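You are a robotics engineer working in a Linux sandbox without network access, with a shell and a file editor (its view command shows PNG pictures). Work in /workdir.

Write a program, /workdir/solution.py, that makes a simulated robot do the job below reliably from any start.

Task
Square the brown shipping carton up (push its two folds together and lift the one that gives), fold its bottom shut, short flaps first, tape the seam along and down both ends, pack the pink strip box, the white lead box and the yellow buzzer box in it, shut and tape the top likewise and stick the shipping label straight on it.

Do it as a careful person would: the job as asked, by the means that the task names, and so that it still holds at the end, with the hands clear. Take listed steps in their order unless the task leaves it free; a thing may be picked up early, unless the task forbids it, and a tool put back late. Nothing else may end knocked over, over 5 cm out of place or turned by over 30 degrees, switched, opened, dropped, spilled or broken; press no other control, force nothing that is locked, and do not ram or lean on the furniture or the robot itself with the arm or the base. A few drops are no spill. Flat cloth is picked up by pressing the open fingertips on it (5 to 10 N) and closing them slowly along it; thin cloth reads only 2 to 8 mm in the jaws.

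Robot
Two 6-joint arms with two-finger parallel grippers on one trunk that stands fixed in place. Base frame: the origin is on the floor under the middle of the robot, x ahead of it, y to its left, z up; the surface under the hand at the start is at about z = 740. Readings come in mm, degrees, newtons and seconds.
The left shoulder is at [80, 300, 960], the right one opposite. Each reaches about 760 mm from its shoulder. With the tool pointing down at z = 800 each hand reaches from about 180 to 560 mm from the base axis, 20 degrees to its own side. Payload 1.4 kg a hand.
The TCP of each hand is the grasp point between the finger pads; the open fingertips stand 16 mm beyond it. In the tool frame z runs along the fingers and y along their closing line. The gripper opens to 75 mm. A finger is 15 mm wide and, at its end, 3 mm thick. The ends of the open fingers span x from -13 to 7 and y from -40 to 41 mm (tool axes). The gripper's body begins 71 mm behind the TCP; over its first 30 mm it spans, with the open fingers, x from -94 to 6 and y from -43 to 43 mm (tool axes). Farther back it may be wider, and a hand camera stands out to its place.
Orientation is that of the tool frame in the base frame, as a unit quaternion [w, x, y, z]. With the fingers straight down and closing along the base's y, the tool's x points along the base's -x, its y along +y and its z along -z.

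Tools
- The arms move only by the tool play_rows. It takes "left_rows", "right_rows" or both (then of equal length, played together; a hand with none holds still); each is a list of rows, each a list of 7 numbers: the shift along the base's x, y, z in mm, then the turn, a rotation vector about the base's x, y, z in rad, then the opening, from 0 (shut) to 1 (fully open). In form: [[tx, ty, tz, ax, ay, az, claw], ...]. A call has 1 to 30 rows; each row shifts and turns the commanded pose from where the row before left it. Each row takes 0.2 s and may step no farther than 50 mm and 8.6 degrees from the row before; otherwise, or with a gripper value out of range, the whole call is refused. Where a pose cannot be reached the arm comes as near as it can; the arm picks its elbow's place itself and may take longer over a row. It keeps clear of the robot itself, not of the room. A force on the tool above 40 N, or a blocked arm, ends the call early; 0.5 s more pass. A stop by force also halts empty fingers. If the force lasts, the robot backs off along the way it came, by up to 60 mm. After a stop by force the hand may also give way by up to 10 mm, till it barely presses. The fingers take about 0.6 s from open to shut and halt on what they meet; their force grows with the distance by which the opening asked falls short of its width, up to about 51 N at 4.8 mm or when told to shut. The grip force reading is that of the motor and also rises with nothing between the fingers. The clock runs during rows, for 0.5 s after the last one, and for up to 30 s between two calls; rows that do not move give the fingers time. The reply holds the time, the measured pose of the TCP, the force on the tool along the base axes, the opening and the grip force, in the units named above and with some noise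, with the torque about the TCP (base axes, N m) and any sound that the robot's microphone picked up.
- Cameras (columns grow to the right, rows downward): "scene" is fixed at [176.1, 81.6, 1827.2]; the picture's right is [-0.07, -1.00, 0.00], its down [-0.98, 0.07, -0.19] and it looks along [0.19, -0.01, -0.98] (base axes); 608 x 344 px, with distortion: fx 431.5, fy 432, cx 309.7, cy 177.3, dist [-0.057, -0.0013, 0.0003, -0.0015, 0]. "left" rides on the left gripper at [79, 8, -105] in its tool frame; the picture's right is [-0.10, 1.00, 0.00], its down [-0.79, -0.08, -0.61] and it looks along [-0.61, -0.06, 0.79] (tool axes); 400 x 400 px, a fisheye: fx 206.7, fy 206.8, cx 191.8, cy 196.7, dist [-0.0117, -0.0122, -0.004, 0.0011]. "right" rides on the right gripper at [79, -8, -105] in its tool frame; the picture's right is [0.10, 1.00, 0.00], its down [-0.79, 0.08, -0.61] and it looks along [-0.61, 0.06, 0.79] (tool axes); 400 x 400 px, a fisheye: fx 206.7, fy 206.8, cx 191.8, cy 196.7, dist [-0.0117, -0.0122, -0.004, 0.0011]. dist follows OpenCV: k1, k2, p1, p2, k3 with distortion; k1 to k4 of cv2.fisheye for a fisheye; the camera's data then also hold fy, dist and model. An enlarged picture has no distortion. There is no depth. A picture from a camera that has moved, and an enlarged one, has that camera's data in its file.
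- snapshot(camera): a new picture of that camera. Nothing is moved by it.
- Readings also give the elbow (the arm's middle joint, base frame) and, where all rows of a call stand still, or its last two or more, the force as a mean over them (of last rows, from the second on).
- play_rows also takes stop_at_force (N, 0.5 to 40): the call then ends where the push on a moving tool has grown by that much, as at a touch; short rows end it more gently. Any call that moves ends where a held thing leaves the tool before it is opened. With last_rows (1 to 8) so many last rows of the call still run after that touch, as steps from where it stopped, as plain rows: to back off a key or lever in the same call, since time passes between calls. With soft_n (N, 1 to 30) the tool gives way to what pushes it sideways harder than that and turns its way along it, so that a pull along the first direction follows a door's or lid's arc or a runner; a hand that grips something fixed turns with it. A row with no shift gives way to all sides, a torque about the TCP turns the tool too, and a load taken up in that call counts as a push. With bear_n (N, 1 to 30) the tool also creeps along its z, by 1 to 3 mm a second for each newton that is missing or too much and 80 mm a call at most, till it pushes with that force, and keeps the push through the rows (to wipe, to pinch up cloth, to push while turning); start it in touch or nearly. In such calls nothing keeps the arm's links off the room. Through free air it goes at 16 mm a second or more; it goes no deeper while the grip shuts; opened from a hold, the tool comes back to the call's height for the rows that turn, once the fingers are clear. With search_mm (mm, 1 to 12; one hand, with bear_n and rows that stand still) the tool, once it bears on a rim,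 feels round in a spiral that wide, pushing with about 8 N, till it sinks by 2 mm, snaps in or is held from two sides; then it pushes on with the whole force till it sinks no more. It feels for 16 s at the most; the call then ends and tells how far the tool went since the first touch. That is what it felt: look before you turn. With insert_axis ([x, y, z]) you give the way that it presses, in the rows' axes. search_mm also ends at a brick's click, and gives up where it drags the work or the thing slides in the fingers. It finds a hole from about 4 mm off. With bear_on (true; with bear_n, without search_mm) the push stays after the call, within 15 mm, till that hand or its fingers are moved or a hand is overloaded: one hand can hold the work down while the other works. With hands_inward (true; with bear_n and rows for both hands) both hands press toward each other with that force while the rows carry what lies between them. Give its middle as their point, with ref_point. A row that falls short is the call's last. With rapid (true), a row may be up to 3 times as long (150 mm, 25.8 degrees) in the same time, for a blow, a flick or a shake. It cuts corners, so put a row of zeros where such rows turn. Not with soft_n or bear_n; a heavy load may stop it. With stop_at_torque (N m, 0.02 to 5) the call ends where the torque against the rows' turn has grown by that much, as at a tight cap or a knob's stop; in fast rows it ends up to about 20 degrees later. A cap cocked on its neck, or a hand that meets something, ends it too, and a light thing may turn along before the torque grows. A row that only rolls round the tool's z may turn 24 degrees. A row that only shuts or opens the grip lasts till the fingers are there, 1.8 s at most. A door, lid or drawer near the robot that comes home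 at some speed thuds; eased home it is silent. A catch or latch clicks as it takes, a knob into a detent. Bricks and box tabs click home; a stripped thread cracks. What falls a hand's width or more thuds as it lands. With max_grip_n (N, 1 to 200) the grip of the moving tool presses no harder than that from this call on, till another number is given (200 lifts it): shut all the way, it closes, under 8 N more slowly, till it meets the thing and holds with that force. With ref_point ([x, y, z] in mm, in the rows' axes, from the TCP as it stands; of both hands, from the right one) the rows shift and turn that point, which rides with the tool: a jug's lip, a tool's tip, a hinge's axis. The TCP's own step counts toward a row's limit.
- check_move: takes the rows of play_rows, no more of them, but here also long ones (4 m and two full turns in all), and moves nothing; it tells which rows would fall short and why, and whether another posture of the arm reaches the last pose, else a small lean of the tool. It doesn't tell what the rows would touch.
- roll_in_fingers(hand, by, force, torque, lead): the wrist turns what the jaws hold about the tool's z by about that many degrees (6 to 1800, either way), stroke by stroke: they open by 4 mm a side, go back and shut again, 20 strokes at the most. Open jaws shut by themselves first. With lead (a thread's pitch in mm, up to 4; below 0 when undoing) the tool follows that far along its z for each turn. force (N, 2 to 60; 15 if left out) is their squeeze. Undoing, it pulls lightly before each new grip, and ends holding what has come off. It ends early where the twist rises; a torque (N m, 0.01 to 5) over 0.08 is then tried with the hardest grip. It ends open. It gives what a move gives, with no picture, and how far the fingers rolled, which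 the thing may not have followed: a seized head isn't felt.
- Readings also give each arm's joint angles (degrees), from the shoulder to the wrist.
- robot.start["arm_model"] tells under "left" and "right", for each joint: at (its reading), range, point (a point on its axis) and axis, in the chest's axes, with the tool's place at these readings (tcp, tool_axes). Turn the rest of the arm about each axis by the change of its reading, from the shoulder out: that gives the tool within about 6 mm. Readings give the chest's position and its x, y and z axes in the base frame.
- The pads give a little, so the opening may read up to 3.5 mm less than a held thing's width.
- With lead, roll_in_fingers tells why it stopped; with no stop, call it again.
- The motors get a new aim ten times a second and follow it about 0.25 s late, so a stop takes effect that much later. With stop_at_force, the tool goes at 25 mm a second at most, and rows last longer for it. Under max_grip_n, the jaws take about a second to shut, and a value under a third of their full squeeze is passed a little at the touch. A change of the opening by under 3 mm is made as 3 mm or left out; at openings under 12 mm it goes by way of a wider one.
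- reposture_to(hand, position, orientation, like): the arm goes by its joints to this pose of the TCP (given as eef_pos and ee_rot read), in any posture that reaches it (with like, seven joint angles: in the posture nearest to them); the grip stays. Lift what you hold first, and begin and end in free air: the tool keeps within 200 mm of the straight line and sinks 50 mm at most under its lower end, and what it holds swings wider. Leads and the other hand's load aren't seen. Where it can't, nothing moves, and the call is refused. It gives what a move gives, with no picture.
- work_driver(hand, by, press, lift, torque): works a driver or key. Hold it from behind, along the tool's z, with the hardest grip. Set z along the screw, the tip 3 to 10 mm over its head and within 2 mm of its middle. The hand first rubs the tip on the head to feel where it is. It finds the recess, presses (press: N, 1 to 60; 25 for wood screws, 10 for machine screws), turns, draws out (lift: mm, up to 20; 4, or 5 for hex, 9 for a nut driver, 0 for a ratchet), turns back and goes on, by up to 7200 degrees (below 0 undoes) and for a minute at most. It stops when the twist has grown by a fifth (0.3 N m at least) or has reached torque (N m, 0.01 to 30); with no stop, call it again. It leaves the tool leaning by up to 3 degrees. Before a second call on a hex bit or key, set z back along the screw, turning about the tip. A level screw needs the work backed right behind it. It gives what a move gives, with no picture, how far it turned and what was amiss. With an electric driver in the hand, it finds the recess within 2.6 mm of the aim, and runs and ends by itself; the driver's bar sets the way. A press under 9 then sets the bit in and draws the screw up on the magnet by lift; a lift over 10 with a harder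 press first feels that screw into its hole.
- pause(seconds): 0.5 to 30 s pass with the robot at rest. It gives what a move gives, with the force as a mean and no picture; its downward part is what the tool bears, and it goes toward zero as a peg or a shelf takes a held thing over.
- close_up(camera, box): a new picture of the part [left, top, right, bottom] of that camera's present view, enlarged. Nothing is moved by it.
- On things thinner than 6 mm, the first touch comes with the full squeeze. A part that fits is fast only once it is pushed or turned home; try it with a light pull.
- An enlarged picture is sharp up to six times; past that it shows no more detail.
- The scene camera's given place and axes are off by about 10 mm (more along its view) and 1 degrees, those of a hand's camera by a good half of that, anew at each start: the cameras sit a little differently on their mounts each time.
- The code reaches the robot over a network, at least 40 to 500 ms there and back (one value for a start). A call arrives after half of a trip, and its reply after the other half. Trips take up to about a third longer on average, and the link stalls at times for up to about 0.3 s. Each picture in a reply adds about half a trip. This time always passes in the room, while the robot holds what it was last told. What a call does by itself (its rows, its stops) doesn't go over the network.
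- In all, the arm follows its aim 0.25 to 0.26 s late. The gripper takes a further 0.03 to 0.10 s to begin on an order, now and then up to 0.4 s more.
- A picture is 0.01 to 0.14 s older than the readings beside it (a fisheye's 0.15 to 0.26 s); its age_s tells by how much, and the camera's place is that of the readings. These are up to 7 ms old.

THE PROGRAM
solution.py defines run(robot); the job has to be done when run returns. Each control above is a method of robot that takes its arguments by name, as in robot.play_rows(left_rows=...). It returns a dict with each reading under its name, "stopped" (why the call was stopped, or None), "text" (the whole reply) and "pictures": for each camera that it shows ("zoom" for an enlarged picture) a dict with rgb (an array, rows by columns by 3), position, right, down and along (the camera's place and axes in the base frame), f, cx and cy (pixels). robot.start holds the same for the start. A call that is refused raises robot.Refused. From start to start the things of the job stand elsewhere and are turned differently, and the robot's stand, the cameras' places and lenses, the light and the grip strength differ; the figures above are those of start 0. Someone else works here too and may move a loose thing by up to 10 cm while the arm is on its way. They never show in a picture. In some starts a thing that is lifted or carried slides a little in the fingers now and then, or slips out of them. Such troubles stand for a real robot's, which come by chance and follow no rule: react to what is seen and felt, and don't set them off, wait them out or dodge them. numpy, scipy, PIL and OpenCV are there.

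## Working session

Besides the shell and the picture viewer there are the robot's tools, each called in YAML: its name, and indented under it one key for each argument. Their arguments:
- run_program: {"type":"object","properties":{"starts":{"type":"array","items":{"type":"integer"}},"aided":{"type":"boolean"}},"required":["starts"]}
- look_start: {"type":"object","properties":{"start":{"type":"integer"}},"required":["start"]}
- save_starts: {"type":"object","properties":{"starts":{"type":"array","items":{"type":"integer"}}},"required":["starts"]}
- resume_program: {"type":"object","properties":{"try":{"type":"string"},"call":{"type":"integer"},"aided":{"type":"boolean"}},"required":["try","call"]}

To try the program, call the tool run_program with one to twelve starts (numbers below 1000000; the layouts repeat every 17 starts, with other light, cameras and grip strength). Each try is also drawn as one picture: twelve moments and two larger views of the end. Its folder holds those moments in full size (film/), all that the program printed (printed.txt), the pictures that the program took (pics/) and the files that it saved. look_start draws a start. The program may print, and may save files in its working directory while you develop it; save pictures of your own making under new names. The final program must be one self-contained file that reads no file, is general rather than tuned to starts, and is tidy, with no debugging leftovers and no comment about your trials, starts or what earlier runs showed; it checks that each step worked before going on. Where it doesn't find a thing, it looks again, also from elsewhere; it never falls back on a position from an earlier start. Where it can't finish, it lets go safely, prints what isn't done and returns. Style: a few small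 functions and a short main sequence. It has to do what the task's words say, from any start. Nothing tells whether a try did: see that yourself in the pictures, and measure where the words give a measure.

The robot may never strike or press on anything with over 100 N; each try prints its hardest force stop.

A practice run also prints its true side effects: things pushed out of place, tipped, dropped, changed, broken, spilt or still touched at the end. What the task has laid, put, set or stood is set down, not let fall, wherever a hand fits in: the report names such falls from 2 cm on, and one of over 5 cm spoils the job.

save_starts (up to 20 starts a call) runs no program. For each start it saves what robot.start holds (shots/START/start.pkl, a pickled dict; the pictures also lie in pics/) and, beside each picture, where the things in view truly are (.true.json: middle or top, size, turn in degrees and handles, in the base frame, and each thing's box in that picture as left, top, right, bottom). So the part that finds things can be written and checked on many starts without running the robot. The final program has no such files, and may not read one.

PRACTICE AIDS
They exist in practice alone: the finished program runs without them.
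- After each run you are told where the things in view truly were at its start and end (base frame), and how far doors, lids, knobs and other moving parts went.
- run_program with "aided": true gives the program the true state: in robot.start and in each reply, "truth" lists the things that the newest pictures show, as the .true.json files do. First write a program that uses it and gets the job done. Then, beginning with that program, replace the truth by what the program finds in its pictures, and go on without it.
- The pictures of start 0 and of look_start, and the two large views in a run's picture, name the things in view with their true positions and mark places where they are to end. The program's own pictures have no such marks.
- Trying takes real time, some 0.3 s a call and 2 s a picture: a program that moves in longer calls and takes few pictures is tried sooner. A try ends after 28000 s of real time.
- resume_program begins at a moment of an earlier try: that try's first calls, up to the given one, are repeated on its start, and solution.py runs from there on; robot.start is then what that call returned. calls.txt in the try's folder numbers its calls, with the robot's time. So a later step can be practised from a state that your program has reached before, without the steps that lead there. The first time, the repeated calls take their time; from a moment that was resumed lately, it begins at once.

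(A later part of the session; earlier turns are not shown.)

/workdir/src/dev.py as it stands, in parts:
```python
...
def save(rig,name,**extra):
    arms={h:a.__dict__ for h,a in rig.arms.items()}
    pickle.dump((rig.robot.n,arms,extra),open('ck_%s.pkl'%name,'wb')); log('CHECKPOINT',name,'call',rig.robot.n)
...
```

run_program:
  starts: [4221,4222,4223,4224,4225,4226]
  aided: false

```text
start 4221: the program ran to its end; ended at 1548 s after 1149 calls; force stops 0; side effects: none; picture: runs/159_start4221/film.png
truly, at the start (base frame, mm): pink strip box middle [435.0, 65.0, 758.0], turned 8.0 degrees; brown shipping carton inside top [352.0, -106.0, 818.0], turned -99.0 degrees; white lead box middle [459.0, 279.0, 759.0], turned 76.0 degrees; yellow buzzer box middle [647.0, 211.0, 757.0], turned -174.0 degrees; shipping label middle [565.0, -440.0, 815.0], turned -95.0 degrees; brown shipping carton left bottom flap middle [317.0, -65.0, 748.0], turned to 0.0 degrees (shut 90.0, open 0.0); brown shipping carton front bottom flap middle [308.0, -99.0, 742.0], turned to 0.0 degrees (shut 90.0, open 0.0); brown shipping carton back bottom flap middle [285.0, -248.0, 751.0], turned to 0.0 degrees (shut 90.0, open 0.0); brown shipping carton left wall middle [401.0, -78.0, 748.0], turned to 2.0 degrees (shut 90.0, open 0.0); brown shipping carton back wall middle [373.0, -261.0, 751.0], turned to 178.0 degrees (shut 90.0, open 0.0); brown shipping carton left top flap middle [485.0, -91.0, 748.0], turned to 0.0 degrees (shut 90.0, open 0.0); brown shipping carton front top flap middle [484.0, -126.0, 742.0], turned to 0.0 degrees (shut 90.0, open 0.0); brown shipping carton back top flap middle [461.0, -274.0, 751.0], turned to 0.0 degrees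 (shut 90.0, open 0.0)
truly, at the end (base frame, mm): brown shipping carton middle [503.0, 9.0, 792.0], turned -89.0 degrees; shipping label middle [394.0, 3.0, 845.0], turned 1.0 degrees; brown shipping carton right top flap middle [426.0, -70.0, 839.0], turned to 89.7 degrees (shut 90.0, open 0.0); brown shipping carton right wall middle [429.0, -108.0, 792.0], turned to 87.5 degrees (shut 90.0, open 0.0); brown shipping carton left top flap middle [426.0, 77.0, 839.0], turned to 89.7 degrees (shut 90.0, open 0.0); brown shipping carton left wall middle [423.0, 115.0, 792.0], turned to 87.5 degrees (shut 90.0, open 0.0); label feeder middle [591.0, -442.0, 777.0], turned -95.0 degrees; brown shipping carton back top flap middle [388.0, -1.0, 843.0], turned to 90.0 degrees (shut 90.0, open 0.0); brown shipping carton back wall middle [349.0, -2.0, 792.0], turned to 92.5 degrees (shut 90.0, open 0.0); brown shipping carton front top flap middle [465.0, 8.0, 843.0], turned to 90.0 degrees (shut 90.0, open 0.0)
truly, parts that move: brown shipping carton left bottom flap turns from 90 (shut) to 0 (open) degrees: 0 at the start, 0 to 118.6 on the way, 89.7 at the end; brown shipping carton front bottom flap turns from 90 (shut) to 0 (open) degrees: 0 at the start, -1.7 to 90.3 on the way, 90 at the end; brown shipping carton back bottom flap turns from 90 (shut) to 0 (open) degrees: 0 at the start, -7.1 to 90.3 on the way, 90 at the end; brown shipping carton left wall turns from 90 (shut) to 0 (open) degrees: 2 at the start, 2 to 117.9 on the way, 87.5 at the end; brown shipping carton back wall turns from 90 (shut) to 0 (open) degrees: 178 at the start, 62.2 to 178 on the way, 92.5 at the end; brown shipping carton left top flap turns from 90 (shut) to 0 (open) degrees: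 0 at the start, -0.4 to 125.2 on the way, 89.7 at the end; brown shipping carton front top flap turns from 90 (shut) to 0 (open) degrees: 0 at the start, -7.3 to 90.3 on the way, 90 at the end; brown shipping carton back top flap turns from 90 (shut) to 0 (open) degrees: 0 at the start, -1.5 to 90.3 on the way, 90 at the end

start 4222: the program ran to its end; ended at 1924 s after 1402 calls; force stops 0; side effects: none; picture: runs/159_start4222/film.png
truly, at the start (base frame, mm): pink strip box middle [410.0, 195.0, 758.0], turned -4.0 degrees; brown shipping carton inside top [455.0, 20.0, 818.0], turned -102.0 degrees; white lead box middle [444.0, 337.0, 759.0], turned -58.0 degrees; yellow buzzer box middle [650.0, 171.0, 757.0], turned -48.0 degrees; shipping label middle [605.0, -350.0, 815.0], turned -90.0 degrees; brown shipping carton back bottom flap middle [380.0, -117.0, 751.0], turned to 0.0 degrees (shut 90.0, open 0.0); brown shipping carton left bottom flap middle [422.0, 63.0, 748.0], turned to 0.0 degrees (shut 90.0, open 0.0); brown shipping carton front bottom flap middle [411.0, 29.0, 742.0], turned to 0.0 degrees (shut 90.0, open 0.0); brown shipping carton back wall middle [467.0, -136.0, 751.0], turned to 178.0 degrees (shut 90.0, open 0.0); brown shipping carton left wall middle [505.0, 45.0, 748.0], turned to 2.0 degrees (shut 90.0, open 0.0); brown shipping carton back top flap middle [554.0, -154.0, 751.0], turned to 0.0 degrees (shut 90.0, open 0.0); brown shipping carton left top flap middle [589.0, 28.0, 748.0], turned to 0.0 degrees (shut 90.0, open 0.0); brown shipping carton front top flap middle [585.0, -8.0, 742.0], turned to 0.0 degrees (shut 90.0, open 0.0)
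truly, at the end (base frame, mm): brown shipping carton middle [482.0, 35.0, 792.0], turned -88.0 degrees; shipping label middle [370.0, 26.0, 845.0], turned 1.0 degrees; brown shipping carton left top flap middle [404.0, 102.0, 839.0], turned to 89.7 degrees (shut 90.0, open 0.0); brown shipping carton left wall middle [401.0, 140.0, 792.0], turned to 87.5 degrees (shut 90.0, open 0.0); red tape gun middle [495.0, -478.0, 769.0], turned 10.0 degrees; brown shipping carton right top flap middle [407.0, -45.0, 839.0], turned to 89.7 degrees (shut 90.0, open 0.0); brown shipping carton right wall middle [410.0, -83.0, 792.0], turned to 87.5 degrees (shut 90.0, open 0.0); brown shipping carton back top flap middle [367.0, 24.0, 843.0], turned to 89.9 degrees (shut 90.0, open 0.0); label feeder middle [631.0, -350.0, 777.0], turned -90.0 degrees; brown shipping carton front top flap middle [444.0, 33.0, 843.0], turned to 89.9 degrees (shut 90.0, open 0.0); brown shipping carton back wall middle [329.0, 22.0, 792.0], turned to 92.5 degrees (shut 90.0, open 0.0)
truly, parts that move: brown shipping carton back bottom flap turns from 90 (shut) to 0 (open) degrees: 0 at the start, -4.6 to 90.3 on the way, 90 at the end; brown shipping carton left bottom flap turns from 90 (shut) to 0 (open) degrees: 0 at the start, 0 to 114.3 on the way, 89.7 at the end; brown shipping carton front bottom flap turns from 90 (shut) to 0 (open) degrees: 0 at the start, -8.3 to 90.3 on the way, 90 at the end; brown shipping carton back wall turns from 90 (shut) to 0 (open) degrees: 178 at the start, 63.5 to 178 on the way, 92.5 at the end; brown shipping carton left wall turns from 90 (shut) to 0 (open) degrees: 2 at the start, 2 to 116.5 on the way, 87.5 at the end; brown shipping carton back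 top flap turns from 90 (shut) to 0 (open) degrees: 0 at the start, -4.3 to 90.3 on the way, 89.9 at the end; brown shipping carton left top flap turns from 90 (shut) to 0 (open) degrees: 0 at the start, -1.8 to 122.4 on the way, 89.7 at the end; brown shipping carton front top flap turns from 90 (shut) to 0 (open) degrees: 0 at the start, -7.6 to 90.3 on the way, 89.9 at the end

start 4223: the program ran to its end; ended at 1507 s after 1144 calls; force stops 0; side effects: none; picture: runs/159_start4223/film.png
truly, at the start (base frame, mm): pink strip box middle [428.0, 331.0, 758.0], turned -49.0 degrees; brown shipping carton inside top [259.0, 68.0, 818.0], turned -70.0 degrees; white lead box middle [260.0, 283.0, 759.0], turned -154.0 degrees; yellow buzzer box middle [570.0, -63.0, 757.0], turned -151.0 degrees; shipping label middle [524.0, -335.0, 815.0], turned -85.0 degrees; red tape gun middle [381.0, -492.0, 769.0], turned 3.0 degrees; brown shipping carton left wall middle [288.0, 117.0, 748.0], turned to 2.0 degrees (shut 90.0, open 0.0); brown shipping carton left top flap middle [368.0, 146.0, 748.0], turned to 0.0 degrees (shut 90.0, open 0.0); brown shipping carton left bottom flap middle [209.0, 87.0, 748.0], turned to 0.0 degrees (shut 90.0, open 0.0); brown shipping carton front top flap middle [384.0, 115.0, 742.0], turned to 0.0 degrees (shut 90.0, open 0.0); brown shipping carton front bottom flap middle [217.0, 53.0, 742.0], turned to 0.0 degrees (shut 90.0, open 0.0); label feeder middle [550.0, -333.0, 777.0], turned -85.0 degrees; brown shipping carton back wall middle [353.0, -57.0, 751.0], turned to 178.0 degrees (shut 90.0, open 0.0); brown shipping carton back top flap middle [436.0, -26.0, 751.0], turned to 0.0 degrees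 (shut 90.0, open 0.0); brown shipping carton back bottom flap middle [269.0, -88.0, 751.0], turned to 0.0 degrees (shut 90.0, open 0.0); brown shipping carton right wall middle [365.0, -90.0, 744.0], turned to 2.0 degrees (shut 90.0, open 0.0)
truly, at the end (base frame, mm): brown shipping carton middle [501.0, -2.0, 792.0], turned -90.0 degrees; shipping label middle [395.0, -3.0, 845.0], turned 0.0 degrees; red tape gun middle [382.0, -492.0, 769.0], turned 3.0 degrees; brown shipping carton right top flap middle [423.0, -79.0, 839.0], turned to 89.7 degrees (shut 90.0, open 0.0); label feeder middle [550.0, -333.0, 777.0], turned -85.0 degrees; brown shipping carton right wall middle [425.0, -118.0, 792.0], turned to 87.4 degrees (shut 90.0, open 0.0); brown shipping carton left top flap middle [425.0, 68.0, 839.0], turned to 89.7 degrees (shut 90.0, open 0.0); brown shipping carton left wall middle [423.0, 106.0, 792.0], turned to 87.4 degrees (shut 90.0, open 0.0); brown shipping carton back top flap middle [385.0, -9.0, 843.0], turned to 90.0 degrees (shut 90.0, open 0.0); brown shipping carton back wall middle [347.0, -9.0, 792.0], turned to 92.6 degrees (shut 90.0, open 0.0); brown shipping carton front top flap middle [463.0, -2.0, 843.0], turned to 90.0 degrees (shut 90.0, open 0.0)
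truly, parts that move: brown shipping carton left wall turns from 90 (shut) to 0 (open) degrees: 2 at the start, 2 to 120.1 on the way, 87.4 at the end; brown shipping carton left top flap turns from 90 (shut) to 0 (open) degrees: 0 at the start, -2.5 to 126.5 on the way, 89.7 at the end; brown shipping carton left bottom flap turns from 90 (shut) to 0 (open) degrees: 0 at the start, 0 to 114 on the way, 89.7 at the end; brown shipping carton front top flap turns from 90 (shut) to 0 (open) degrees: 0 at the start, -7.5 to 90.3 on the way, 90 at the end; brown shipping carton front bottom flap turns from 90 (shut) to 0 (open) degrees: 0 at the start, -1.5 to 90.3 on the way, 90 at the end; brown shipping carton back wall turns from 90 (shut) to 0 (open) degrees: 178 at the start, 59.9 to 178 on the way, 92.6 at the end; brown shipping carton back top flap turns from 90 (shut) to 0 (open) degrees: 0 at the start, -1.5 to 90.3 on the way, 90 at the end; brown shipping carton back bottom flap turns from 90 (shut) to 0 (open) degrees: 0 at the start, -7.2 to 90.3 on the way, 90 at the end

start 4224: the program ran to its end; ended at 1739 s after 1221 calls; force stops 0; side effects: none; picture: runs/159_start4224/film.png
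truly, at the start (base frame, mm): pink strip box middle [443.0, 120.0, 758.0], turned -47.0 degrees; brown shipping carton inside top [451.0, -77.0, 818.0], turned -121.0 degrees; white lead box middle [483.0, 330.0, 759.0], turned 63.0 degrees; yellow buzzer box middle [647.0, 233.0, 757.0], turned 43.0 degrees; shipping label middle [688.0, -386.0, 815.0], turned -82.0 degrees; red tape gun middle [483.0, -482.0, 769.0], turned 0.0 degrees; brown shipping carton right bottom flap middle [322.0, -216.0, 744.0], turned to -0.0 degrees (shut 90.0, open 0.0); brown shipping carton back wall middle [413.0, -228.0, 751.0], turned to 178.0 degrees (shut 90.0, open 0.0); brown shipping carton back bottom flap middle [337.0, -183.0, 751.0], turned to 0.0 degrees (shut 90.0, open 0.0); brown shipping carton back top flap middle [490.0, -274.0, 751.0], turned to 0.0 degrees (shut 90.0, open 0.0)
truly, at the end (base frame, mm): brown shipping carton middle [497.0, 27.0, 792.0], turned -88.0 degrees; shipping label middle [388.0, 25.0, 845.0], turned 1.0 degrees; brown shipping carton left top flap middle [419.0, 95.0, 839.0], turned to 89.7 degrees (shut 90.0, open 0.0); brown shipping carton left wall middle [416.0, 133.0, 792.0], turned to 87.5 degrees (shut 90.0, open 0.0); red tape gun middle [483.0, -480.0, 769.0], turned 0.0 degrees; brown shipping carton right top flap middle [421.0, -52.0, 839.0], turned to 89.7 degrees (shut 90.0, open 0.0); brown shipping carton right wall middle [424.0, -90.0, 792.0], turned to 87.5 degrees (shut 90.0, open 0.0); brown shipping carton back top flap middle [382.0, 17.0, 843.0], turned to 90.0 degrees (shut 90.0, open 0.0); brown shipping carton front top flap middle [459.0, 26.0, 843.0], turned to 90.0 degrees (shut 90.0, open 0.0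); brown shipping carton back wall middle [343.0, 15.0, 792.0], turned to 92.5 degrees (shut 90.0, open 0.0)
truly, parts that move: brown shipping carton right bottom flap turns from 90 (shut) to 0 (open) degrees: -0 at the start, -0.9 to 124.6 on the way, 89.7 at the end; brown shipping carton back wall turns from 90 (shut) to 0 (open) degrees: 178 at the start, 60.2 to 178 on the way, 92.5 at the end; brown shipping carton back bottom flap turns from 90 (shut) to 0 (open) degrees: 0 at the start, -6.4 to 90.3 on the way, 90 at the end; brown shipping carton back top flap turns from 90 (shut) to 0 (open) degrees: 0 at the start, -7 to 90.3 on the way, 90 at the end; brown shipping carton front bottom flap turns from 90 (shut) to 0 (open) degrees: 0 at the start, -1.7 to 90.3 on the way, 90 at the end; brown shipping carton left bottom flap turns from 90 (shut) to 0 (open) degrees: 0 at the start, 0 to 117.6 on the way, 89.7 at the end; brown shipping carton left wall turns from 90 (shut) to 0 (open) degrees: 2 at the start, 2 to 119.8 on the way, 87.5 at the end; brown shipping carton left top flap turns from 90 (shut) to 0 (open) degrees: 0 at the start, -1 to 125.3 on the way, 89.7 at the end

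start 4225: the program ran to its end; ended at 1466 s after 1067 calls; force stops 0; side effects: none; picture: runs/159_start4225/film.png
truly, at the start (base frame, mm): pink strip box middle [303.0, 176.0, 758.0], turned -9.0 degrees; brown shipping carton inside top [295.0, -24.0, 818.0], turned -94.0 degrees; white lead box middle [240.0, 327.0, 759.0], turned -108.0 degrees; yellow buzzer box middle [400.0, 366.0, 757.0], turned 80.0 degrees; shipping label middle [544.0, -361.0, 815.0], turned -96.0 degrees; brown shipping carton back wall middle [329.0, -177.0, 751.0], turned to 178.0 degrees (shut 90.0, open 0.0); brown shipping carton back bottom flap middle [241.0, -171.0, 751.0], turned to 0.0 degrees (shut 90.0, open 0.0); brown shipping carton front bottom flap middle [251.0, -21.0, 742.0], turned to 0.0 degrees (shut 90.0, open 0.0); brown shipping carton left wall middle [342.0, 8.0, 748.0], turned to 2.0 degrees (shut 90.0, open 0.0); brown shipping carton left bottom flap middle [257.0, 14.0, 748.0], turned to 0.0 degrees (shut 90.0, open 0.0); brown shipping carton back top flap middle [418.0, -183.0, 751.0], turned to 0.0 degrees (shut 90.0, open 0.0); brown shipping carton front top flap middle [428.0, -33.0, 742.0], turned to 0.0 degrees (shut 90.0, open 0.0); brown shipping carton left top flap middle [427.0, 2.0, 748.0], turned to 0.0 degrees (shut 90.0, open 0.0); leaflet middle [576.0, 21.0, 873.0], turned -85.0 degrees; label feeder middle [570.0, -364.0, 777.0], turned -96.0 degrees; red tape gun middle [331.0, -492.0, 769.0], turned 25.0 degrees
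truly, at the end (base frame, mm): brown shipping carton middle [452.0, -19.0, 792.0], turned -90.0 degrees; shipping label middle [343.0, -25.0, 845.0], turned -2.0 degrees; red tape gun middle [329.0, -490.0, 769.0], turned 23.0 degrees; brown shipping carton right top flap middle [374.0, -96.0, 839.0], turned to 89.8 degrees (shut 90.0, open 0.0); brown shipping carton right wall middle [376.0, -135.0, 792.0], turned to 87.4 degrees (shut 90.0, open 0.0); brown shipping carton left top flap middle [377.0, 51.0, 839.0], turned to 89.8 degrees (shut 90.0, open 0.0); brown shipping carton left wall middle [375.0, 89.0, 792.0], turned to 87.4 degrees (shut 90.0, open 0.0); label feeder middle [570.0, -364.0, 777.0], turned -96.0 degrees; brown shipping carton back top flap middle [337.0, -26.0, 843.0], turned to 90.1 degrees (shut 90.0, open 0.0); brown shipping carton front top flap middle [414.0, -19.0, 843.0], turned to 90.0 degrees (shut 90.0, open 0.0); brown shipping carton back wall middle [299.0, -26.0, 792.0], turned to 92.6 degrees (shut 90.0, open 0.0)
truly, parts that move: brown shipping carton back wall turns from 90 (shut) to 0 (open) degrees: 178 at the start, 63.1 to 178 on the way, 92.6 at the end; brown shipping carton back bottom flap turns from 90 (shut) to 0 (open) degrees: 0 at the start, -3.4 to 90.3 on the way, 90 at the end; brown shipping carton front bottom flap turns from 90 (shut) to 0 (open) degrees: 0 at the start, -1.5 to 90.3 on the way, 90 at the end; brown shipping carton left wall turns from 90 (shut) to 0 (open) degrees: 2 at the start, 2 to 116.9 on the way, 87.4 at the end; brown shipping carton left bottom flap turns from 90 (shut) to 0 (open) degrees: 0 at the start, 0 to 120.2 on the way, 89.7 at the end; brown shipping carton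 back top flap turns from 90 (shut) to 0 (open) degrees: 0 at the start, -2.3 to 90.3 on the way, 90.1 at the end; brown shipping carton front top flap turns from 90 (shut) to 0 (open) degrees: 0 at the start, -7.3 to 90.3 on the way, 90 at the end; brown shipping carton left top flap turns from 90 (shut) to 0 (open) degrees: 0 at the start, -1.3 to 125.1 on the way, 89.8 at the end

start 4226: the program ran to its end; ended at 1309 s after 1135 calls; force stops 0; side effects: none; picture: runs/159_start4226/film.png
truly, at the start (base frame, mm): brown shipping carton middle [445.0, 8.0, 742.0], turned -76.0 degrees; pink strip box middle [524.0, 225.0, 758.0], turned -31.0 degrees; brown shipping carton inside top [401.0, -2.0, 818.0], turned -76.0 degrees; white lead box middle [431.0, 377.0, 759.0], turned -73.0 degrees; yellow buzzer box middle [580.0, 341.0, 757.0], turned -178.0 degrees; shipping label middle [695.0, -282.0, 815.0], turned -94.0 degrees; brown shipping carton back bottom flap middle [394.0, -158.0, 751.0], turned to 0.0 degrees (shut 90.0, open 0.0); brown shipping carton front bottom flap middle [358.0, -12.0, 742.0], turned to 0.0 degrees (shut 90.0, open 0.0); brown shipping carton left bottom flap middle [354.0, 23.0, 748.0], turned to 0.0 degrees (shut 90.0, open 0.0); brown shipping carton back wall middle [480.0, -137.0, 751.0], turned to 178.0 degrees (shut 90.0, open 0.0); brown shipping carton left wall middle [436.0, 43.0, 748.0], turned to 2.0 degrees (shut 90.0, open 0.0); brown shipping carton back top flap middle [566.0, -116.0, 751.0], turned to 0.0 degrees (shut 90.0, open 0.0); brown shipping carton front top flap middle [531.0, 29.0, 742.0], turned to 0.0 degrees (shut 90.0, open 0.0); brown shipping carton left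 top flap middle [519.0, 63.0, 748.0], turned to 0.0 degrees (shut 90.0, open 0.0); red tape gun middle [464.0, -455.0, 769.0], turned 13.0 degrees
truly, at the end (base frame, mm): brown shipping carton middle [506.0, -22.0, 792.0], turned -92.0 degrees; shipping label middle [398.0, -20.0, 845.0], turned -4.0 degrees; red tape gun middle [461.0, -454.0, 769.0], turned 13.0 degrees; brown shipping carton right top flap middle [425.0, -96.0, 839.0], turned to 89.7 degrees (shut 90.0, open 0.0); brown shipping carton right wall middle [425.0, -134.0, 792.0], turned to 87.4 degrees (shut 90.0, open 0.0); brown shipping carton left top flap middle [433.0, 51.0, 839.0], turned to 89.7 degrees (shut 90.0, open 0.0); brown shipping carton left wall middle [433.0, 89.0, 792.0], turned to 87.4 degrees (shut 90.0, open 0.0); brown shipping carton back top flap middle [390.0, -24.0, 843.0], turned to 89.9 degrees (shut 90.0, open 0.0); brown shipping carton back wall middle [352.0, -23.0, 792.0], turned to 92.6 degrees (shut 90.0, open 0.0); brown shipping carton front top flap middle [468.0, -21.0, 843.0], turned to 90.0 degrees (shut 90.0, open 0.0)
truly, parts that move: brown shipping carton back bottom flap turns from 90 (shut) to 0 (open) degrees: 0 at the start, -4.4 to 90.3 on the way, 90 at the end; brown shipping carton front bottom flap turns from 90 (shut) to 0 (open) degrees: 0 at the start, -1.5 to 90.3 on the way, 90 at the end; brown shipping carton left bottom flap turns from 90 (shut) to 0 (open) degrees: 0 at the start, 0 to 109.7 on the way, 89.7 at the end; brown shipping carton back wall turns from 90 (shut) to 0 (open) degrees: 178 at the start, 52.6 to 178 on the way, 92.6 at the end; brown shipping carton left wall turns from 90 (shut) to 0 (open) degrees: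 2 at the start, 2 to 127.4 on the way, 87.4 at the end; brown shipping carton back top flap turns from 90 (shut) to 0 (open) degrees: 0 at the start, -1.9 to 90.3 on the way, 89.9 at the end; brown shipping carton front top flap turns from 90 (shut) to 0 (open) degrees: 0 at the start, -7.4 to 90.3 on the way, 90 at the end; brown shipping carton left top flap turns from 90 (shut) to 0 (open) degrees: 0 at the start, -1.3 to 121.3 on the way, 89.7 at the end
```

```bash
cd /workdir; cmp solution.py final_v4.py && echo same; for s in 158_start4217 158_start4218 158_start4219 158_start4220 159_start4221 159_start4222 159_start4223 159_start4224 159_start4225 159_start4226; do echo "== $s: $(wc -c < runs/$s/printed.txt) bytes"; cat runs/$s/printed.txt | tail -5; done; ls runs/159_start4221 runs/159_start4221/film; python3 -c "
from PIL import Image
print(Image.open('runs/159_start4221/film.png').size)"
```

```text
same
== 158_start4217: 0 bytes
== 158_start4218: 0 bytes
== 158_start4219: 0 bytes
== 158_start4220: 0 bytes
== 159_start4221: 0 bytes
== 159_start4222: 0 bytes
== 159_start4223: 0 bytes
== 159_start4224: 0 bytes
== 159_start4225: 0 bytes
== 159_start4226: 0 bytes
runs/159_start4221:
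calls.txt
film
film.png
pics
printed.txt
solution.py

runs/159_start4221/film:
00_0s.png
01_48s.png
02_87s.png
03_162s.png
04_255s.png
05_353s.png
06_543s.png
07_710s.png
08_876s.png
09_1078s.png
10_1264s.png
11_1548s.png
(1280, 1000)
```

View /workdir/runs/159_start4222/film.png

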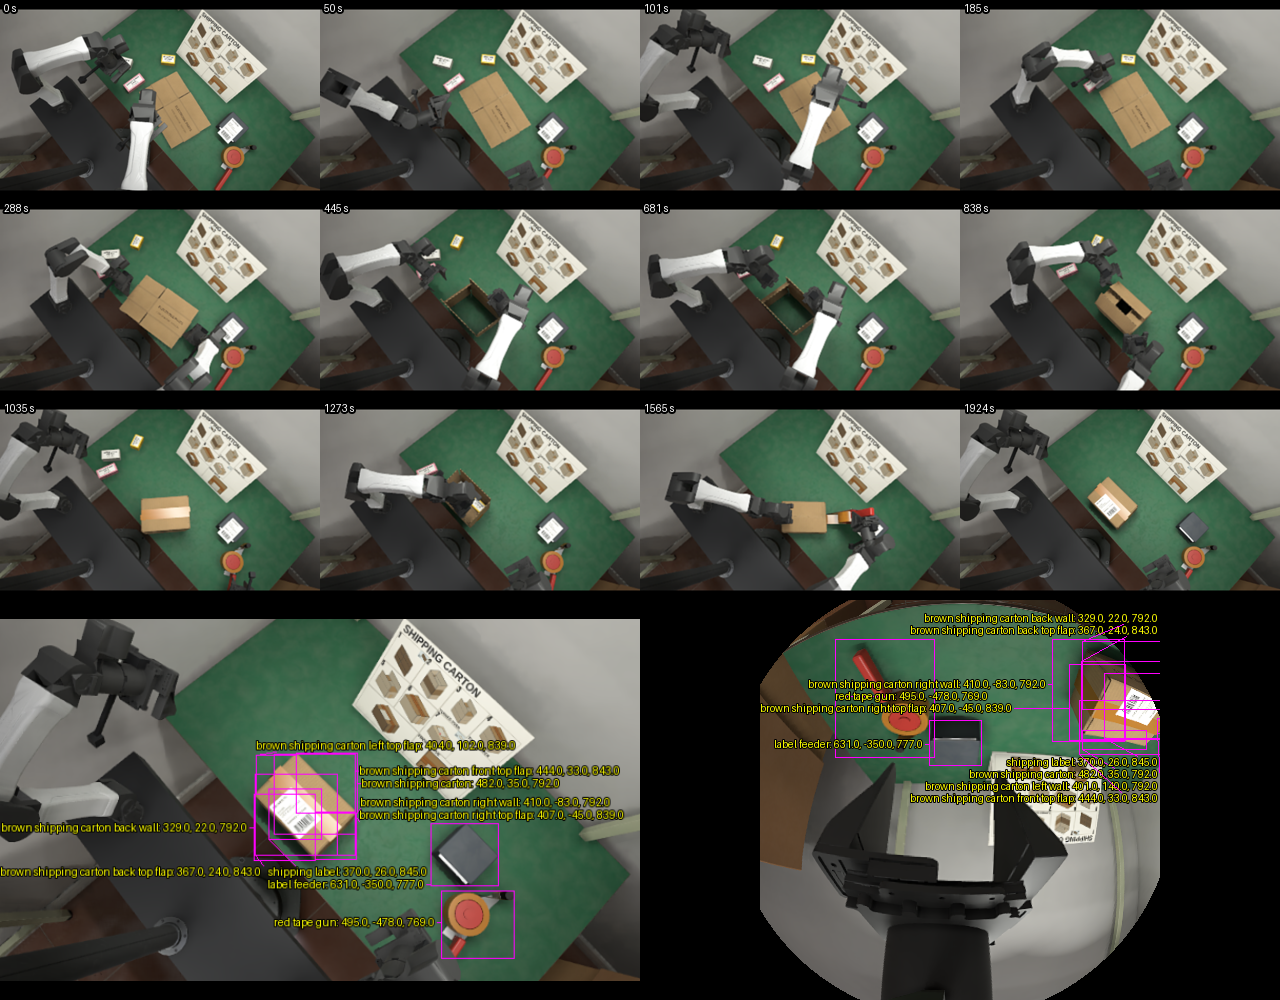

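```bash
cd /workdir; python3 - <<'E'
from PIL import Image, ImageDraw
import glob,os
R=['158_start%d'%s for s in range(4217,4221)]+['159_start%d'%s for s in range(4221,4227)]
ims=[]
for r in R:
    f=sorted(glob.glob('runs/%s/film/*'%r))[-1]
    im=Image.open(f).convert('RGB'); ims.append((r,im))
print(ims[0][1].size)
W,H=640,362
M=Image.new('RGB',(W*3,H*4))
for i,(r,im) in enumerate(ims):
    t=im.resize((W,H)); ImageDraw.Draw(t).text((4,4),r,fill='yellow'); M.paste(t,((i%3)*W,(i//3)*H))
M.save('end_last10.png')
E
ls runs/159_start4221/pics | grep png | sed 's/.*_//' | sort | uniq -c; grep -n "^def " solution.py | grep -i -E "tape|strip|end|seam|check" ; sed -n '/^def run/,$p' solution.py
```

```text
(640, 400)
     91 left.png
    130 right.png
      2 scene.png
     87 zoom.png
92:def blend(A, B, s):
273:def check(fine, what):
960:def tape_contrast(view, F, half):
1129:def seam_frame(x, y, z, swivel=0):
1134:def end_tool(S, hand, p, slope, lean=0):
2066:def overbend(rig, angle):
2391:def lay_tape(rig, S):
2414:def look_at_seam(rig):
2430:def run_tape(rig):
2447:def tape_seam(rig):
def run_gun(rig, S, part, pressing=NONE, speed=35):
    """Run the roller along a part of the seam with a force given in the carton's axes; gives S shifted to where the
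    roller felt it."""
    arm, force = rig.arms['right'], S[:3, :3] @ pressing
    way = units(force)
    for step in TAPE_RUN[part]:
        for _ in range(3):
            rig.firm({'right': [gun_at(S, *step) @ arm.hold]}, {'right': force}, {'right': way}, speed=speed,
                     spin=14 if part == 'cut' else 25)
            if not follow_gun(rig):
                break
        S = shifted(S, way * np.clip(0.7 * way @ (apply(arm.at(), arm.point) - apply(arm.aim, arm.point)), -2, 4))
    return S


def straddle_slit(rig):
    """Bring the open left fingertips down on both long flaps; tells whether neither has gone into the slit between
    them."""
    S = reach(rig, lambda S: {'left': end_tool(S, 'left', (80, 0, 70), 34)}, 1, 'near', 'far')
    check(long_flaps_beyond(rig, 28), 'a long flap stands up')
    slit = 38.5 * np.subtract(*np.sin(np.radians([rig.carton.angles['near'], rig.carton.angles['far']])))
    least = min(rig.carton.angles['near'], rig.carton.angles['far'])
    over = np.interp(least, (58, 88), (64, 16))
    rig.move({'left': end_tool(S, 'left', (80, slit, over), 34)}, speed=40)
    rig.settle('left', within=1.5)
    rig.move({'left': end_tool(S, 'left', (80, slit / 2, min(18, over - 11)), 34)}, push={'left': -6 * Z}, speed=30)
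    S = see_carton(rig, 'near', 'far', near=max(68, least), far=max(68, least))
    if not long_flaps_beyond(rig, 52):
        lift(rig, 'left', by=52 * Z)
        see_carton(rig, 'near', 'far', near=42, far=42)
        return False
    return True


def hold_shut(rig):
    """Hold the long flaps down with the left hand and bring the gun before the carton's right end; gives the line to
    tape along."""
    unhidden = rig.carton.S
    check(any(straddle_slit(rig) for _ in range(3)), 'the long flaps could not be pressed down')
    level = end_tool(rig.carton.S, 'left', (80, 0, 3), 34)
    rig.move({'left': level}, push={'left': -14 * Z}, speed=30)
    rig.move({'left': level}, {'left': 40 / 75}, rest=2)
    S = see_carton(rig, 'near', 'far', near=90, far=90)
    height = apply(inv(S) @ rig.arms['left'].at(), TIP)[2]
    check(long_flaps_beyond(rig, 55) and 0 < height < 17, 'the long flaps are not held shut')
    note_carton(rig, rig.carton.changed(near=90, far=90))
    if (gap(unhidden, S) < vec(15, 4)).all():
        S = blend(unhidden, S, 0.3)
    S = S @ pose(STRIP_SHIFTS[rig.missed_strips % len(STRIP_SHIFTS)] * Y)
    rig.travel('right', gun_at(S, 160, -30, 25) @ rig.arms['right'].hold)
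    follow_gun(rig, 0)
    check((gap(rig.arms['right'].hold, GRIP_TO_TAPE) < vec(20, 11)).all(), 'the tape gun has slid in the fingers')
    return S


def draw_off(rig, onward):
    """Draw the left hand off the flaps along its fingers, then take it on through these poses."""
    left = rig.arms['left']
    clear = shifted(left.aim, 12 * Z - 22 * left.aim[:3, 2])
    check(any(rig.move({'left': clear}, push={'left': NONE}) for _ in range(3)),
          'the left hand does not come off the carton')
    check(any(rig.move({'left': onward}, {'left': 0}) for _ in range(3)), 'the left hand cannot make way')


def lay_tape(rig, S):
    """Tape up the right end, along the seam and down the left end, and cut; the left hand makes way and holds the
    carton."""
    rig.move({'right': [gun_at(S, along, height, 25) @ rig.arms['right'].hold
                        for along, height in ((160, -35), (140, -52))]})
    rig.settle('right')
    run_gun(rig, S, 'up', -5 * X, 25)
    run_gun(rig, S, 'over')
    felt = run_gun(rig, S, 'first half', -6 * Z)
    draw_off(rig, [end_tool(S, 'left', (86, 70, 38), 34), side_tool(S, (-50, 135, 25))])
    felt = run_gun(rig, felt, 'second half', -6 * Z)
    rig.move({'left': [side_tool(S, (-15, 100, 25)), side_tool(S, (0, 55, 25))]})
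    rig.move({'left': side_tool(S, (0, 55, 2))}, push={'left': -8 * Z}, speed=40)
    run_gun(rig, felt, 'edge', -6 * Z)
    run_gun(rig, felt, 'round')
    felt = run_gun(rig, felt, 'down', 5 * X, 25)
    run_gun(rig, felt, 'cut', 3 * X)
    rig.relax('right')
    run_gun(rig, felt, 'away', speed=30)
    rig.relax('right')
    draw_off(rig, [side_tool(S, (-30, 130, 30))])


def look_at_seam(rig):
    """Pictures of the seam and of both its ends."""
    S = rig.carton.S
    for hand in SIDE:
        bring_camera(rig, hand, apply(S, (-SIDE[hand] * 114, 0, -10)), S[:3, :3] @ unit((-SIDE[hand], 0, 0.6)))
    views = glance(rig, S[:3, 3])
    return views


def set_straight(rig):
    """Slide the carton to where both hands reach its ends."""
    goal, will_do = site(rig, Carton(seam_frame(415, 0, rig.carton.S[2, 3]), **rig.carton.angles), tipping_poses)
    slide_carton(rig, goal, will_do)
    return goal


def run_tape(rig):
    """Slide the carton to where the gun reaches, lay one strip and put the gun down."""
    fold_long_flaps(rig)
    usual = Carton(seam_frame(390, -80, rig.carton.S[2, 3], 45), **rig.carton.angles)
    slide_carton(rig, *site(rig, usual, taping_poses, (0, -4, 4, -8, 8, -12, 12), gun_room))
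    go_to_posture(rig, 'left')
    take_gun(rig)
    lift(rig, 'right', by=90 * Z)
    lay_tape(rig, hold_shut(rig))
    rig.fresh_tape = True
    go_to_posture(rig, 'left')
    lift(rig, 'right', by=150 * Z)
    rig.travel('right', shifted(rig.things['gun'] @ rig.arms['right'].hold, 70 * Z))
    follow_gun(rig, 12)
    put(rig, 'gun', rig.things['gun'])


def tape_seam(rig):
    """Tape the seam that is uppermost; see that the tape holds the flaps and covers the seam and both its ends."""
    if not rig.fresh_tape:
        run_tape(rig)
    bring_camera(rig, 'left', rig.carton.S[:3, 3], unit((0, 1, 2)))
    see_carton(rig)
    set_straight(rig)
    views = look_at_seam(rig)
    S = see_carton(rig, 'near', 'far')
    taped = long_flaps_beyond(rig, 70) and (bare_lengths(views, S) < vec(14, 40, 14)).all()
    rig.fresh_tape, rig.missed_strips = False, rig.missed_strips + (not taped)
    check(taped, 'the tape does not hold the flaps along the seam and down both ends')
    note_carton(rig, rig.carton.changed(near=90, far=90))


def tipping_poses(S):
    frames = [pose((*S[:2, 3], z), S[:3, :3] @ turn(X, -angle)) for angle, z in TIPPING[::2] + TIPPING[-1:]]
    return {hand: [clamp_tool(frames[0], hand, 30)] + [clamp_tool(K, hand) for K in frames]
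            + [clamp_tool(frames[-1], hand, 25)] for hand in SIDE}


def tip_over(rig):
    """Tip the carton on its side between both hands."""
    goal = set_straight(rig)

    def clamps(K, out=0):
        return {hand: clamp_tool(K, hand, out) for hand in SIDE}
    K = reach(rig, lambda S: clamps(shifted(S, -51.5 * Z), 30), 0.73) @ pose(-51.5 * Z)
    rig.move(clamps(K, 12))
    rig.settle(*SIDE)
    rig.move(clamps(K), push={hand: SIDE[hand] * 10 * K[:3, 0] for hand in SIDE}, speed=30)
    note_carton(rig, Carton(pose((*goal[:2, 3], TABLE + 79), goal[:3, :3] @ turn(X, -90)) @ pose(50.5 * Z),
                            **rig.carton.angles).turned_over())
    way = [pose((*G[:2, 3], z), G[:3, :3] @ turn(X, -angle)) for angle, z in TIPPING
           for G in [blend(K, goal, angle / 82)]]
    rig.move({hand: [clamps(G)[hand] for G in way] for hand in SIDE}, speed=60)
    rig.move({hand: [clamps(way[-1], 12)[hand], shifted(clamps(way[-1], 25)[hand], 20 * Z)] for hand in SIDE},
             push=dict.fromkeys(SIDE, NONE), speed=60)
    see_carton(rig)
    lift(rig, *SIDE, by=70 * Z)
    go_to_posture(rig, 'right')


def packing_tool(S, name, height=0):
    """The hand with a box at this height over its place in the carton; it leans, as it is wider than the box."""
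    (along, lean), off, tilt = BOX_PLACES[name]
    aside = np.sign(lean) * np.interp(height, (48, 130), (16, 6))
    T = S @ pose((along, aside, BOXES[name][2] / 2 - 92 + height), turn(Z, 180)) @ box_grip(BOXES[name], off, tilt)
    T = about(T[:3, 3], S[:3, 1], np.interp(height, (85, 130), (tilt, min(tilt, 0))) - tilt) @ T
    T = about(T[:3, 3], S[:3, 0], np.interp(height, (130, 220), (0, 25))) @ T
    return about(T[:3, 3] + 72 * Z, S[:3, 0], lean * np.interp(height, (48, 130), (1, 0))) @ T


def packing_poses(S):
    return {'left': [short_tool(S, 'left', 0)] + [packing_tool(S, name, height) for name in BOXES
                                                  for height in (130, 220)], 'right': [short_tool(S, 'right', 0)]}


def packing_site(rig):
    return site(rig, Carton(seam_frame(385, 45, UPRIGHT), other=90), packing_poses)


def turn_over(rig):
    """Tip the carton on its side, then stand it on its bottom by a top flap."""
    if not rig.carton.angles['other']:
        tip_over(rig)
    if rig.carton.lies():
        stand_up(rig, packing_site(rig)[0], -5)
        rig.move({'left': rig.arms['left'].aim}, {'left': 0.7}, {'left': NONE}, rest=2)
        lift(rig, 'left', by=-55 * rig.arms['left'].aim[:3, 2])
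        see_carton(rig, *FLAPS)


def lower_box(rig, name):
    """Lower the held box to the carton's floor; tells whether it got there."""
    left = rig.arms['left']
    S = reach(rig, lambda S: {'left': packing_tool(S, name, 220)}, None)
    rig.move({'left': packing_tool(S, name, 175)}, speed=70)
    for height in (130, 85, 48, 22, -2):
        rig.move({'left': packing_tool(S, name, height)}, speed=70 if height > 30 else 35)
        rig.settle('left', tries=2 if height > 0 else 0)
        if left.at()[2, 3] > left.aim[2, 3] + 20:
            rig.move({'left': [packing_tool(S, name, back) for back in (48, 85, 130, 175, 220) if back > height]})
            return False
    release(rig, name)
    rig.move({'left': [packing_tool(S, name, height) for height in (35, 85, 130, 175, 200)]})
    return True


def lies_packed(rig, name):
    """Whether the left camera sees a box at its place in the carton."""
    along, lean = BOX_PLACES[name][0]
    top = see_carton(rig) @ pose((along, 36 * np.sign(lean), BOXES[name][2] - 96))
    share = covered([rig.look('left')], {'grey': 1, 'pink': 1, 'lemon': 1}, top, BOXES[name])
    return share > 0.25


def fetch_box(rig, name):
    clear_site(rig)
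    return pick(rig, name, packing_grip(rig, name, rig.things[name])[0])


def pack(rig):
    """Set the three boxes down side by side in the carton."""
    for name in [name for name in BOX_PLACES if name in rig.things]:
        if (np.abs(apply(inv(rig.carton.S), rig.things[name][:3, 3])[:2]) > (110, 75)).any():
            check(any(fetch_box(rig, name) for _ in range(4)), 'the %s box could not be picked up' % name)
            check(any(lower_box(rig, name) for _ in range(3)), 'the %s box does not go into the carton' % name)
            check(lies_packed(rig, name), 'the %s box is not in the carton' % name)
        del rig.things[name]
        rig.blocks.pop(name, None)


def label_tool(S, grip, back, height):
    return S @ pose((-back, LABEL_ASIDE, height + 2), turn(Z, 180)) @ grip


def label_pull(F, azimuth, pitch):
    """The hand before the label's free end, on it, and peeling it off the feeder."""
    grip = F @ label_grip(azimuth, pitch)
    return [F @ label_grip(azimuth, pitch, -30), grip, shifted(grip, -25 * F[:3, 0] + 20 * Z),
            shifted(F @ label_grip(azimuth, pitch - 8), -40 * F[:3, 0] + 120 * Z)]


def peel_label(rig, way, deep):
    """Pinch the label's free end so deep and pull; tells whether it has left the feeder."""
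    F = reach_thing(rig, 'right', 'label', label_grip(*way, -30), 40 / 75)
    check(F is not None, 'the label feeder has moved')
    rig.move({'right': F @ label_grip(*way, deep)}, speed=40)
    rig.settle('right')
    rig.grip({'right': 0})
    rig.move({'right': label_pull(F, *way)[2:]}, speed=50)
    return covered([rig.look('right')], {'white': 1}, F, LABEL) < 0.25


def take_label(rig):
    """Slide the carton to where it can be labelled, and pull the label off the feeder."""
    def pull_ease(way, blocks):
        return ease(rig, 'right', label_pull(rig.things['label'], *way), blocks, 40)

    def poses(S):
        return {'right': [label_tool(S, grip, 23, 110), label_tool(S, grip, 0, 6), label_tool(S, grip, -50, 22)]}
    ways = itertools.product(range(-40, 41, 10), (30, 22, 38, 46))
    way = choose(ways, lambda w: 0.1 * abs(w[0]) + 0.3 * abs(w[1] - 30),
                 lambda w: pull_ease(w, solid(rig, 'label', 'carton')))[0]
    grip = label_grip(0.82 * way[0], way[1] + 2)
    usual = Carton(seam_frame(400, 20, UPRIGHT, 0), **rig.carton.angles)
    slide_carton(rig, *site(rig, usual, poses, range(-30, 31, 10),
                            lambda S, blocks: pull_ease(way, [blocks[0], Carton(S, **usual.angles).block()])))
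    go_to_posture(rig, 'left')
    check(any(peel_label(rig, way, deep) for deep in (14, 11, 9)), 'the label has stayed on its feeder')
    del rig.things['label']
    rig.arms['right'].carry('label', grip, [(*apply(grip, (-3, 0, z)), 42) for z in (40, 90)])


def dab(rig, S, along, across=0):
    """Press the left fingertips on a spot of the label."""
    def spot(height):
        return aimed(apply(S, (along, LABEL_ASIDE + across, height + 5)), -68, 48)
    rig.travel('left', spot(22), 0)
    rig.move({'left': spot(0)}, push={'left': -7 * Z}, speed=15)


def straighten_label(rig, S):
    """Turn the label, which lies on the top without sticking yet, along the seam."""
    right, turned = rig.arms['right'], 0
    if bring_camera(rig, 'left', apply(S, (-30, LABEL_ASIDE - 15, 10))):
        for _ in range(3):
            skew = label_skew(rig.look('left'), S)
            if abs(skew) < 1.2:
                break
            turned = np.clip(turned - skew, -10, 10)
            rig.move({'right': label_tool(about(apply(S, (-20, LABEL_ASIDE, 0)), Z, turned) @ S, right.hold, 0, 6)},
                     speed=20)
            rig.settle('right')


def lay_label(rig):
    """Lay the label on the top, along the seam; the left hand tacks it while the right one lets go."""
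    right = rig.arms['right']
    grip = right.hold
    S = reach(rig, lambda S: {'right': label_tool(S, grip, 23, 112)}, None)
    for back, height in ((23, 85), (15, 60), (5, 35), (0, 15), (0, 6)):
        rig.move({'right': label_tool(S, grip, back, height)}, speed=40)
        rig.settle('right')
    straighten_label(rig, S)
    dab(rig, S, -40)
    rig.move({'right': shifted(right.aim, 5 * Z)}, {'right': 14 / 75})
    rig.move({'right': shifted(right.aim, 11 * Z - 47 * unit(right.aim[:3, 2] * (1, 1, 0)))}, speed=30)
    right.carry(None)
    go_to_posture(rig, 'right')
    lift(rig, 'left', by=22 * Z)


def stick_label(rig):
    """Stick the label on, press it down all over and see that it sits straight."""
    if 'label' in rig.things:
        take_label(rig)
    if rig.arms['right'].load:
        lay_label(rig)
    for spot in ((0, 0), (42, 0), (42, 22), (0, 22), (-42, 22), (-42, -22), (0, -22), (42, -22)):
        dab(rig, rig.carton.S, *spot)
        lift(rig, 'left', by=22 * Z)
    label = label_on(look_at_seam(rig), see_carton(rig))
    check(label is not None and abs(label[1, 0]) < np.sin(np.radians(9)), 'the label does not sit straight on the top')


def withdraw(rig):
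    for hand in SIDE:
        go_to_posture(rig, hand)


def attempt(rig, step, tries=4):
    """Do a step; after a mishap let go, look again and take the step up from where things stand."""
    for k in range(tries):
        try:
            if k and rig.carton is not None:
                find_carton(rig)
                for name in list(rig.things):
                    with suppress(Failed):
                        locate(rig, name)
            return step(rig)
        except rig.mishaps as mishap:
            let_go(rig)
            if k == tries - 1:
                raise Failed(mishap)


STEPS = [(survey, 'finding the things'), (erect, 'squaring the carton up'),
         (fold_bottom_short_flaps, "folding the bottom's short flaps"),
         (fold_long_flaps, "folding the bottom's long flaps"), (tape_seam, 'taping the bottom'),
         (turn_over, 'turning the carton over'), (pack, 'packing the boxes'),
         (fold_top_short_flaps, "folding the top's short flaps"), (fold_long_flaps, "folding the top's long flaps"),
         (tape_seam, 'taping the top'), (put_gun_back, 'putting the tape gun back'),
         (stick_label, 'sticking the label on'), (withdraw, 'drawing the hands back')]


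def run(robot):
    rig = Rig(robot)
    for k, (step, _) in enumerate(STEPS):
        try:
            attempt(rig, step)
        except Failed as mishap:
            print('Stopped, as %s. Not done: %s.' % (mishap, ', '.join(aim for _, aim in STEPS[k:])))
            return
```

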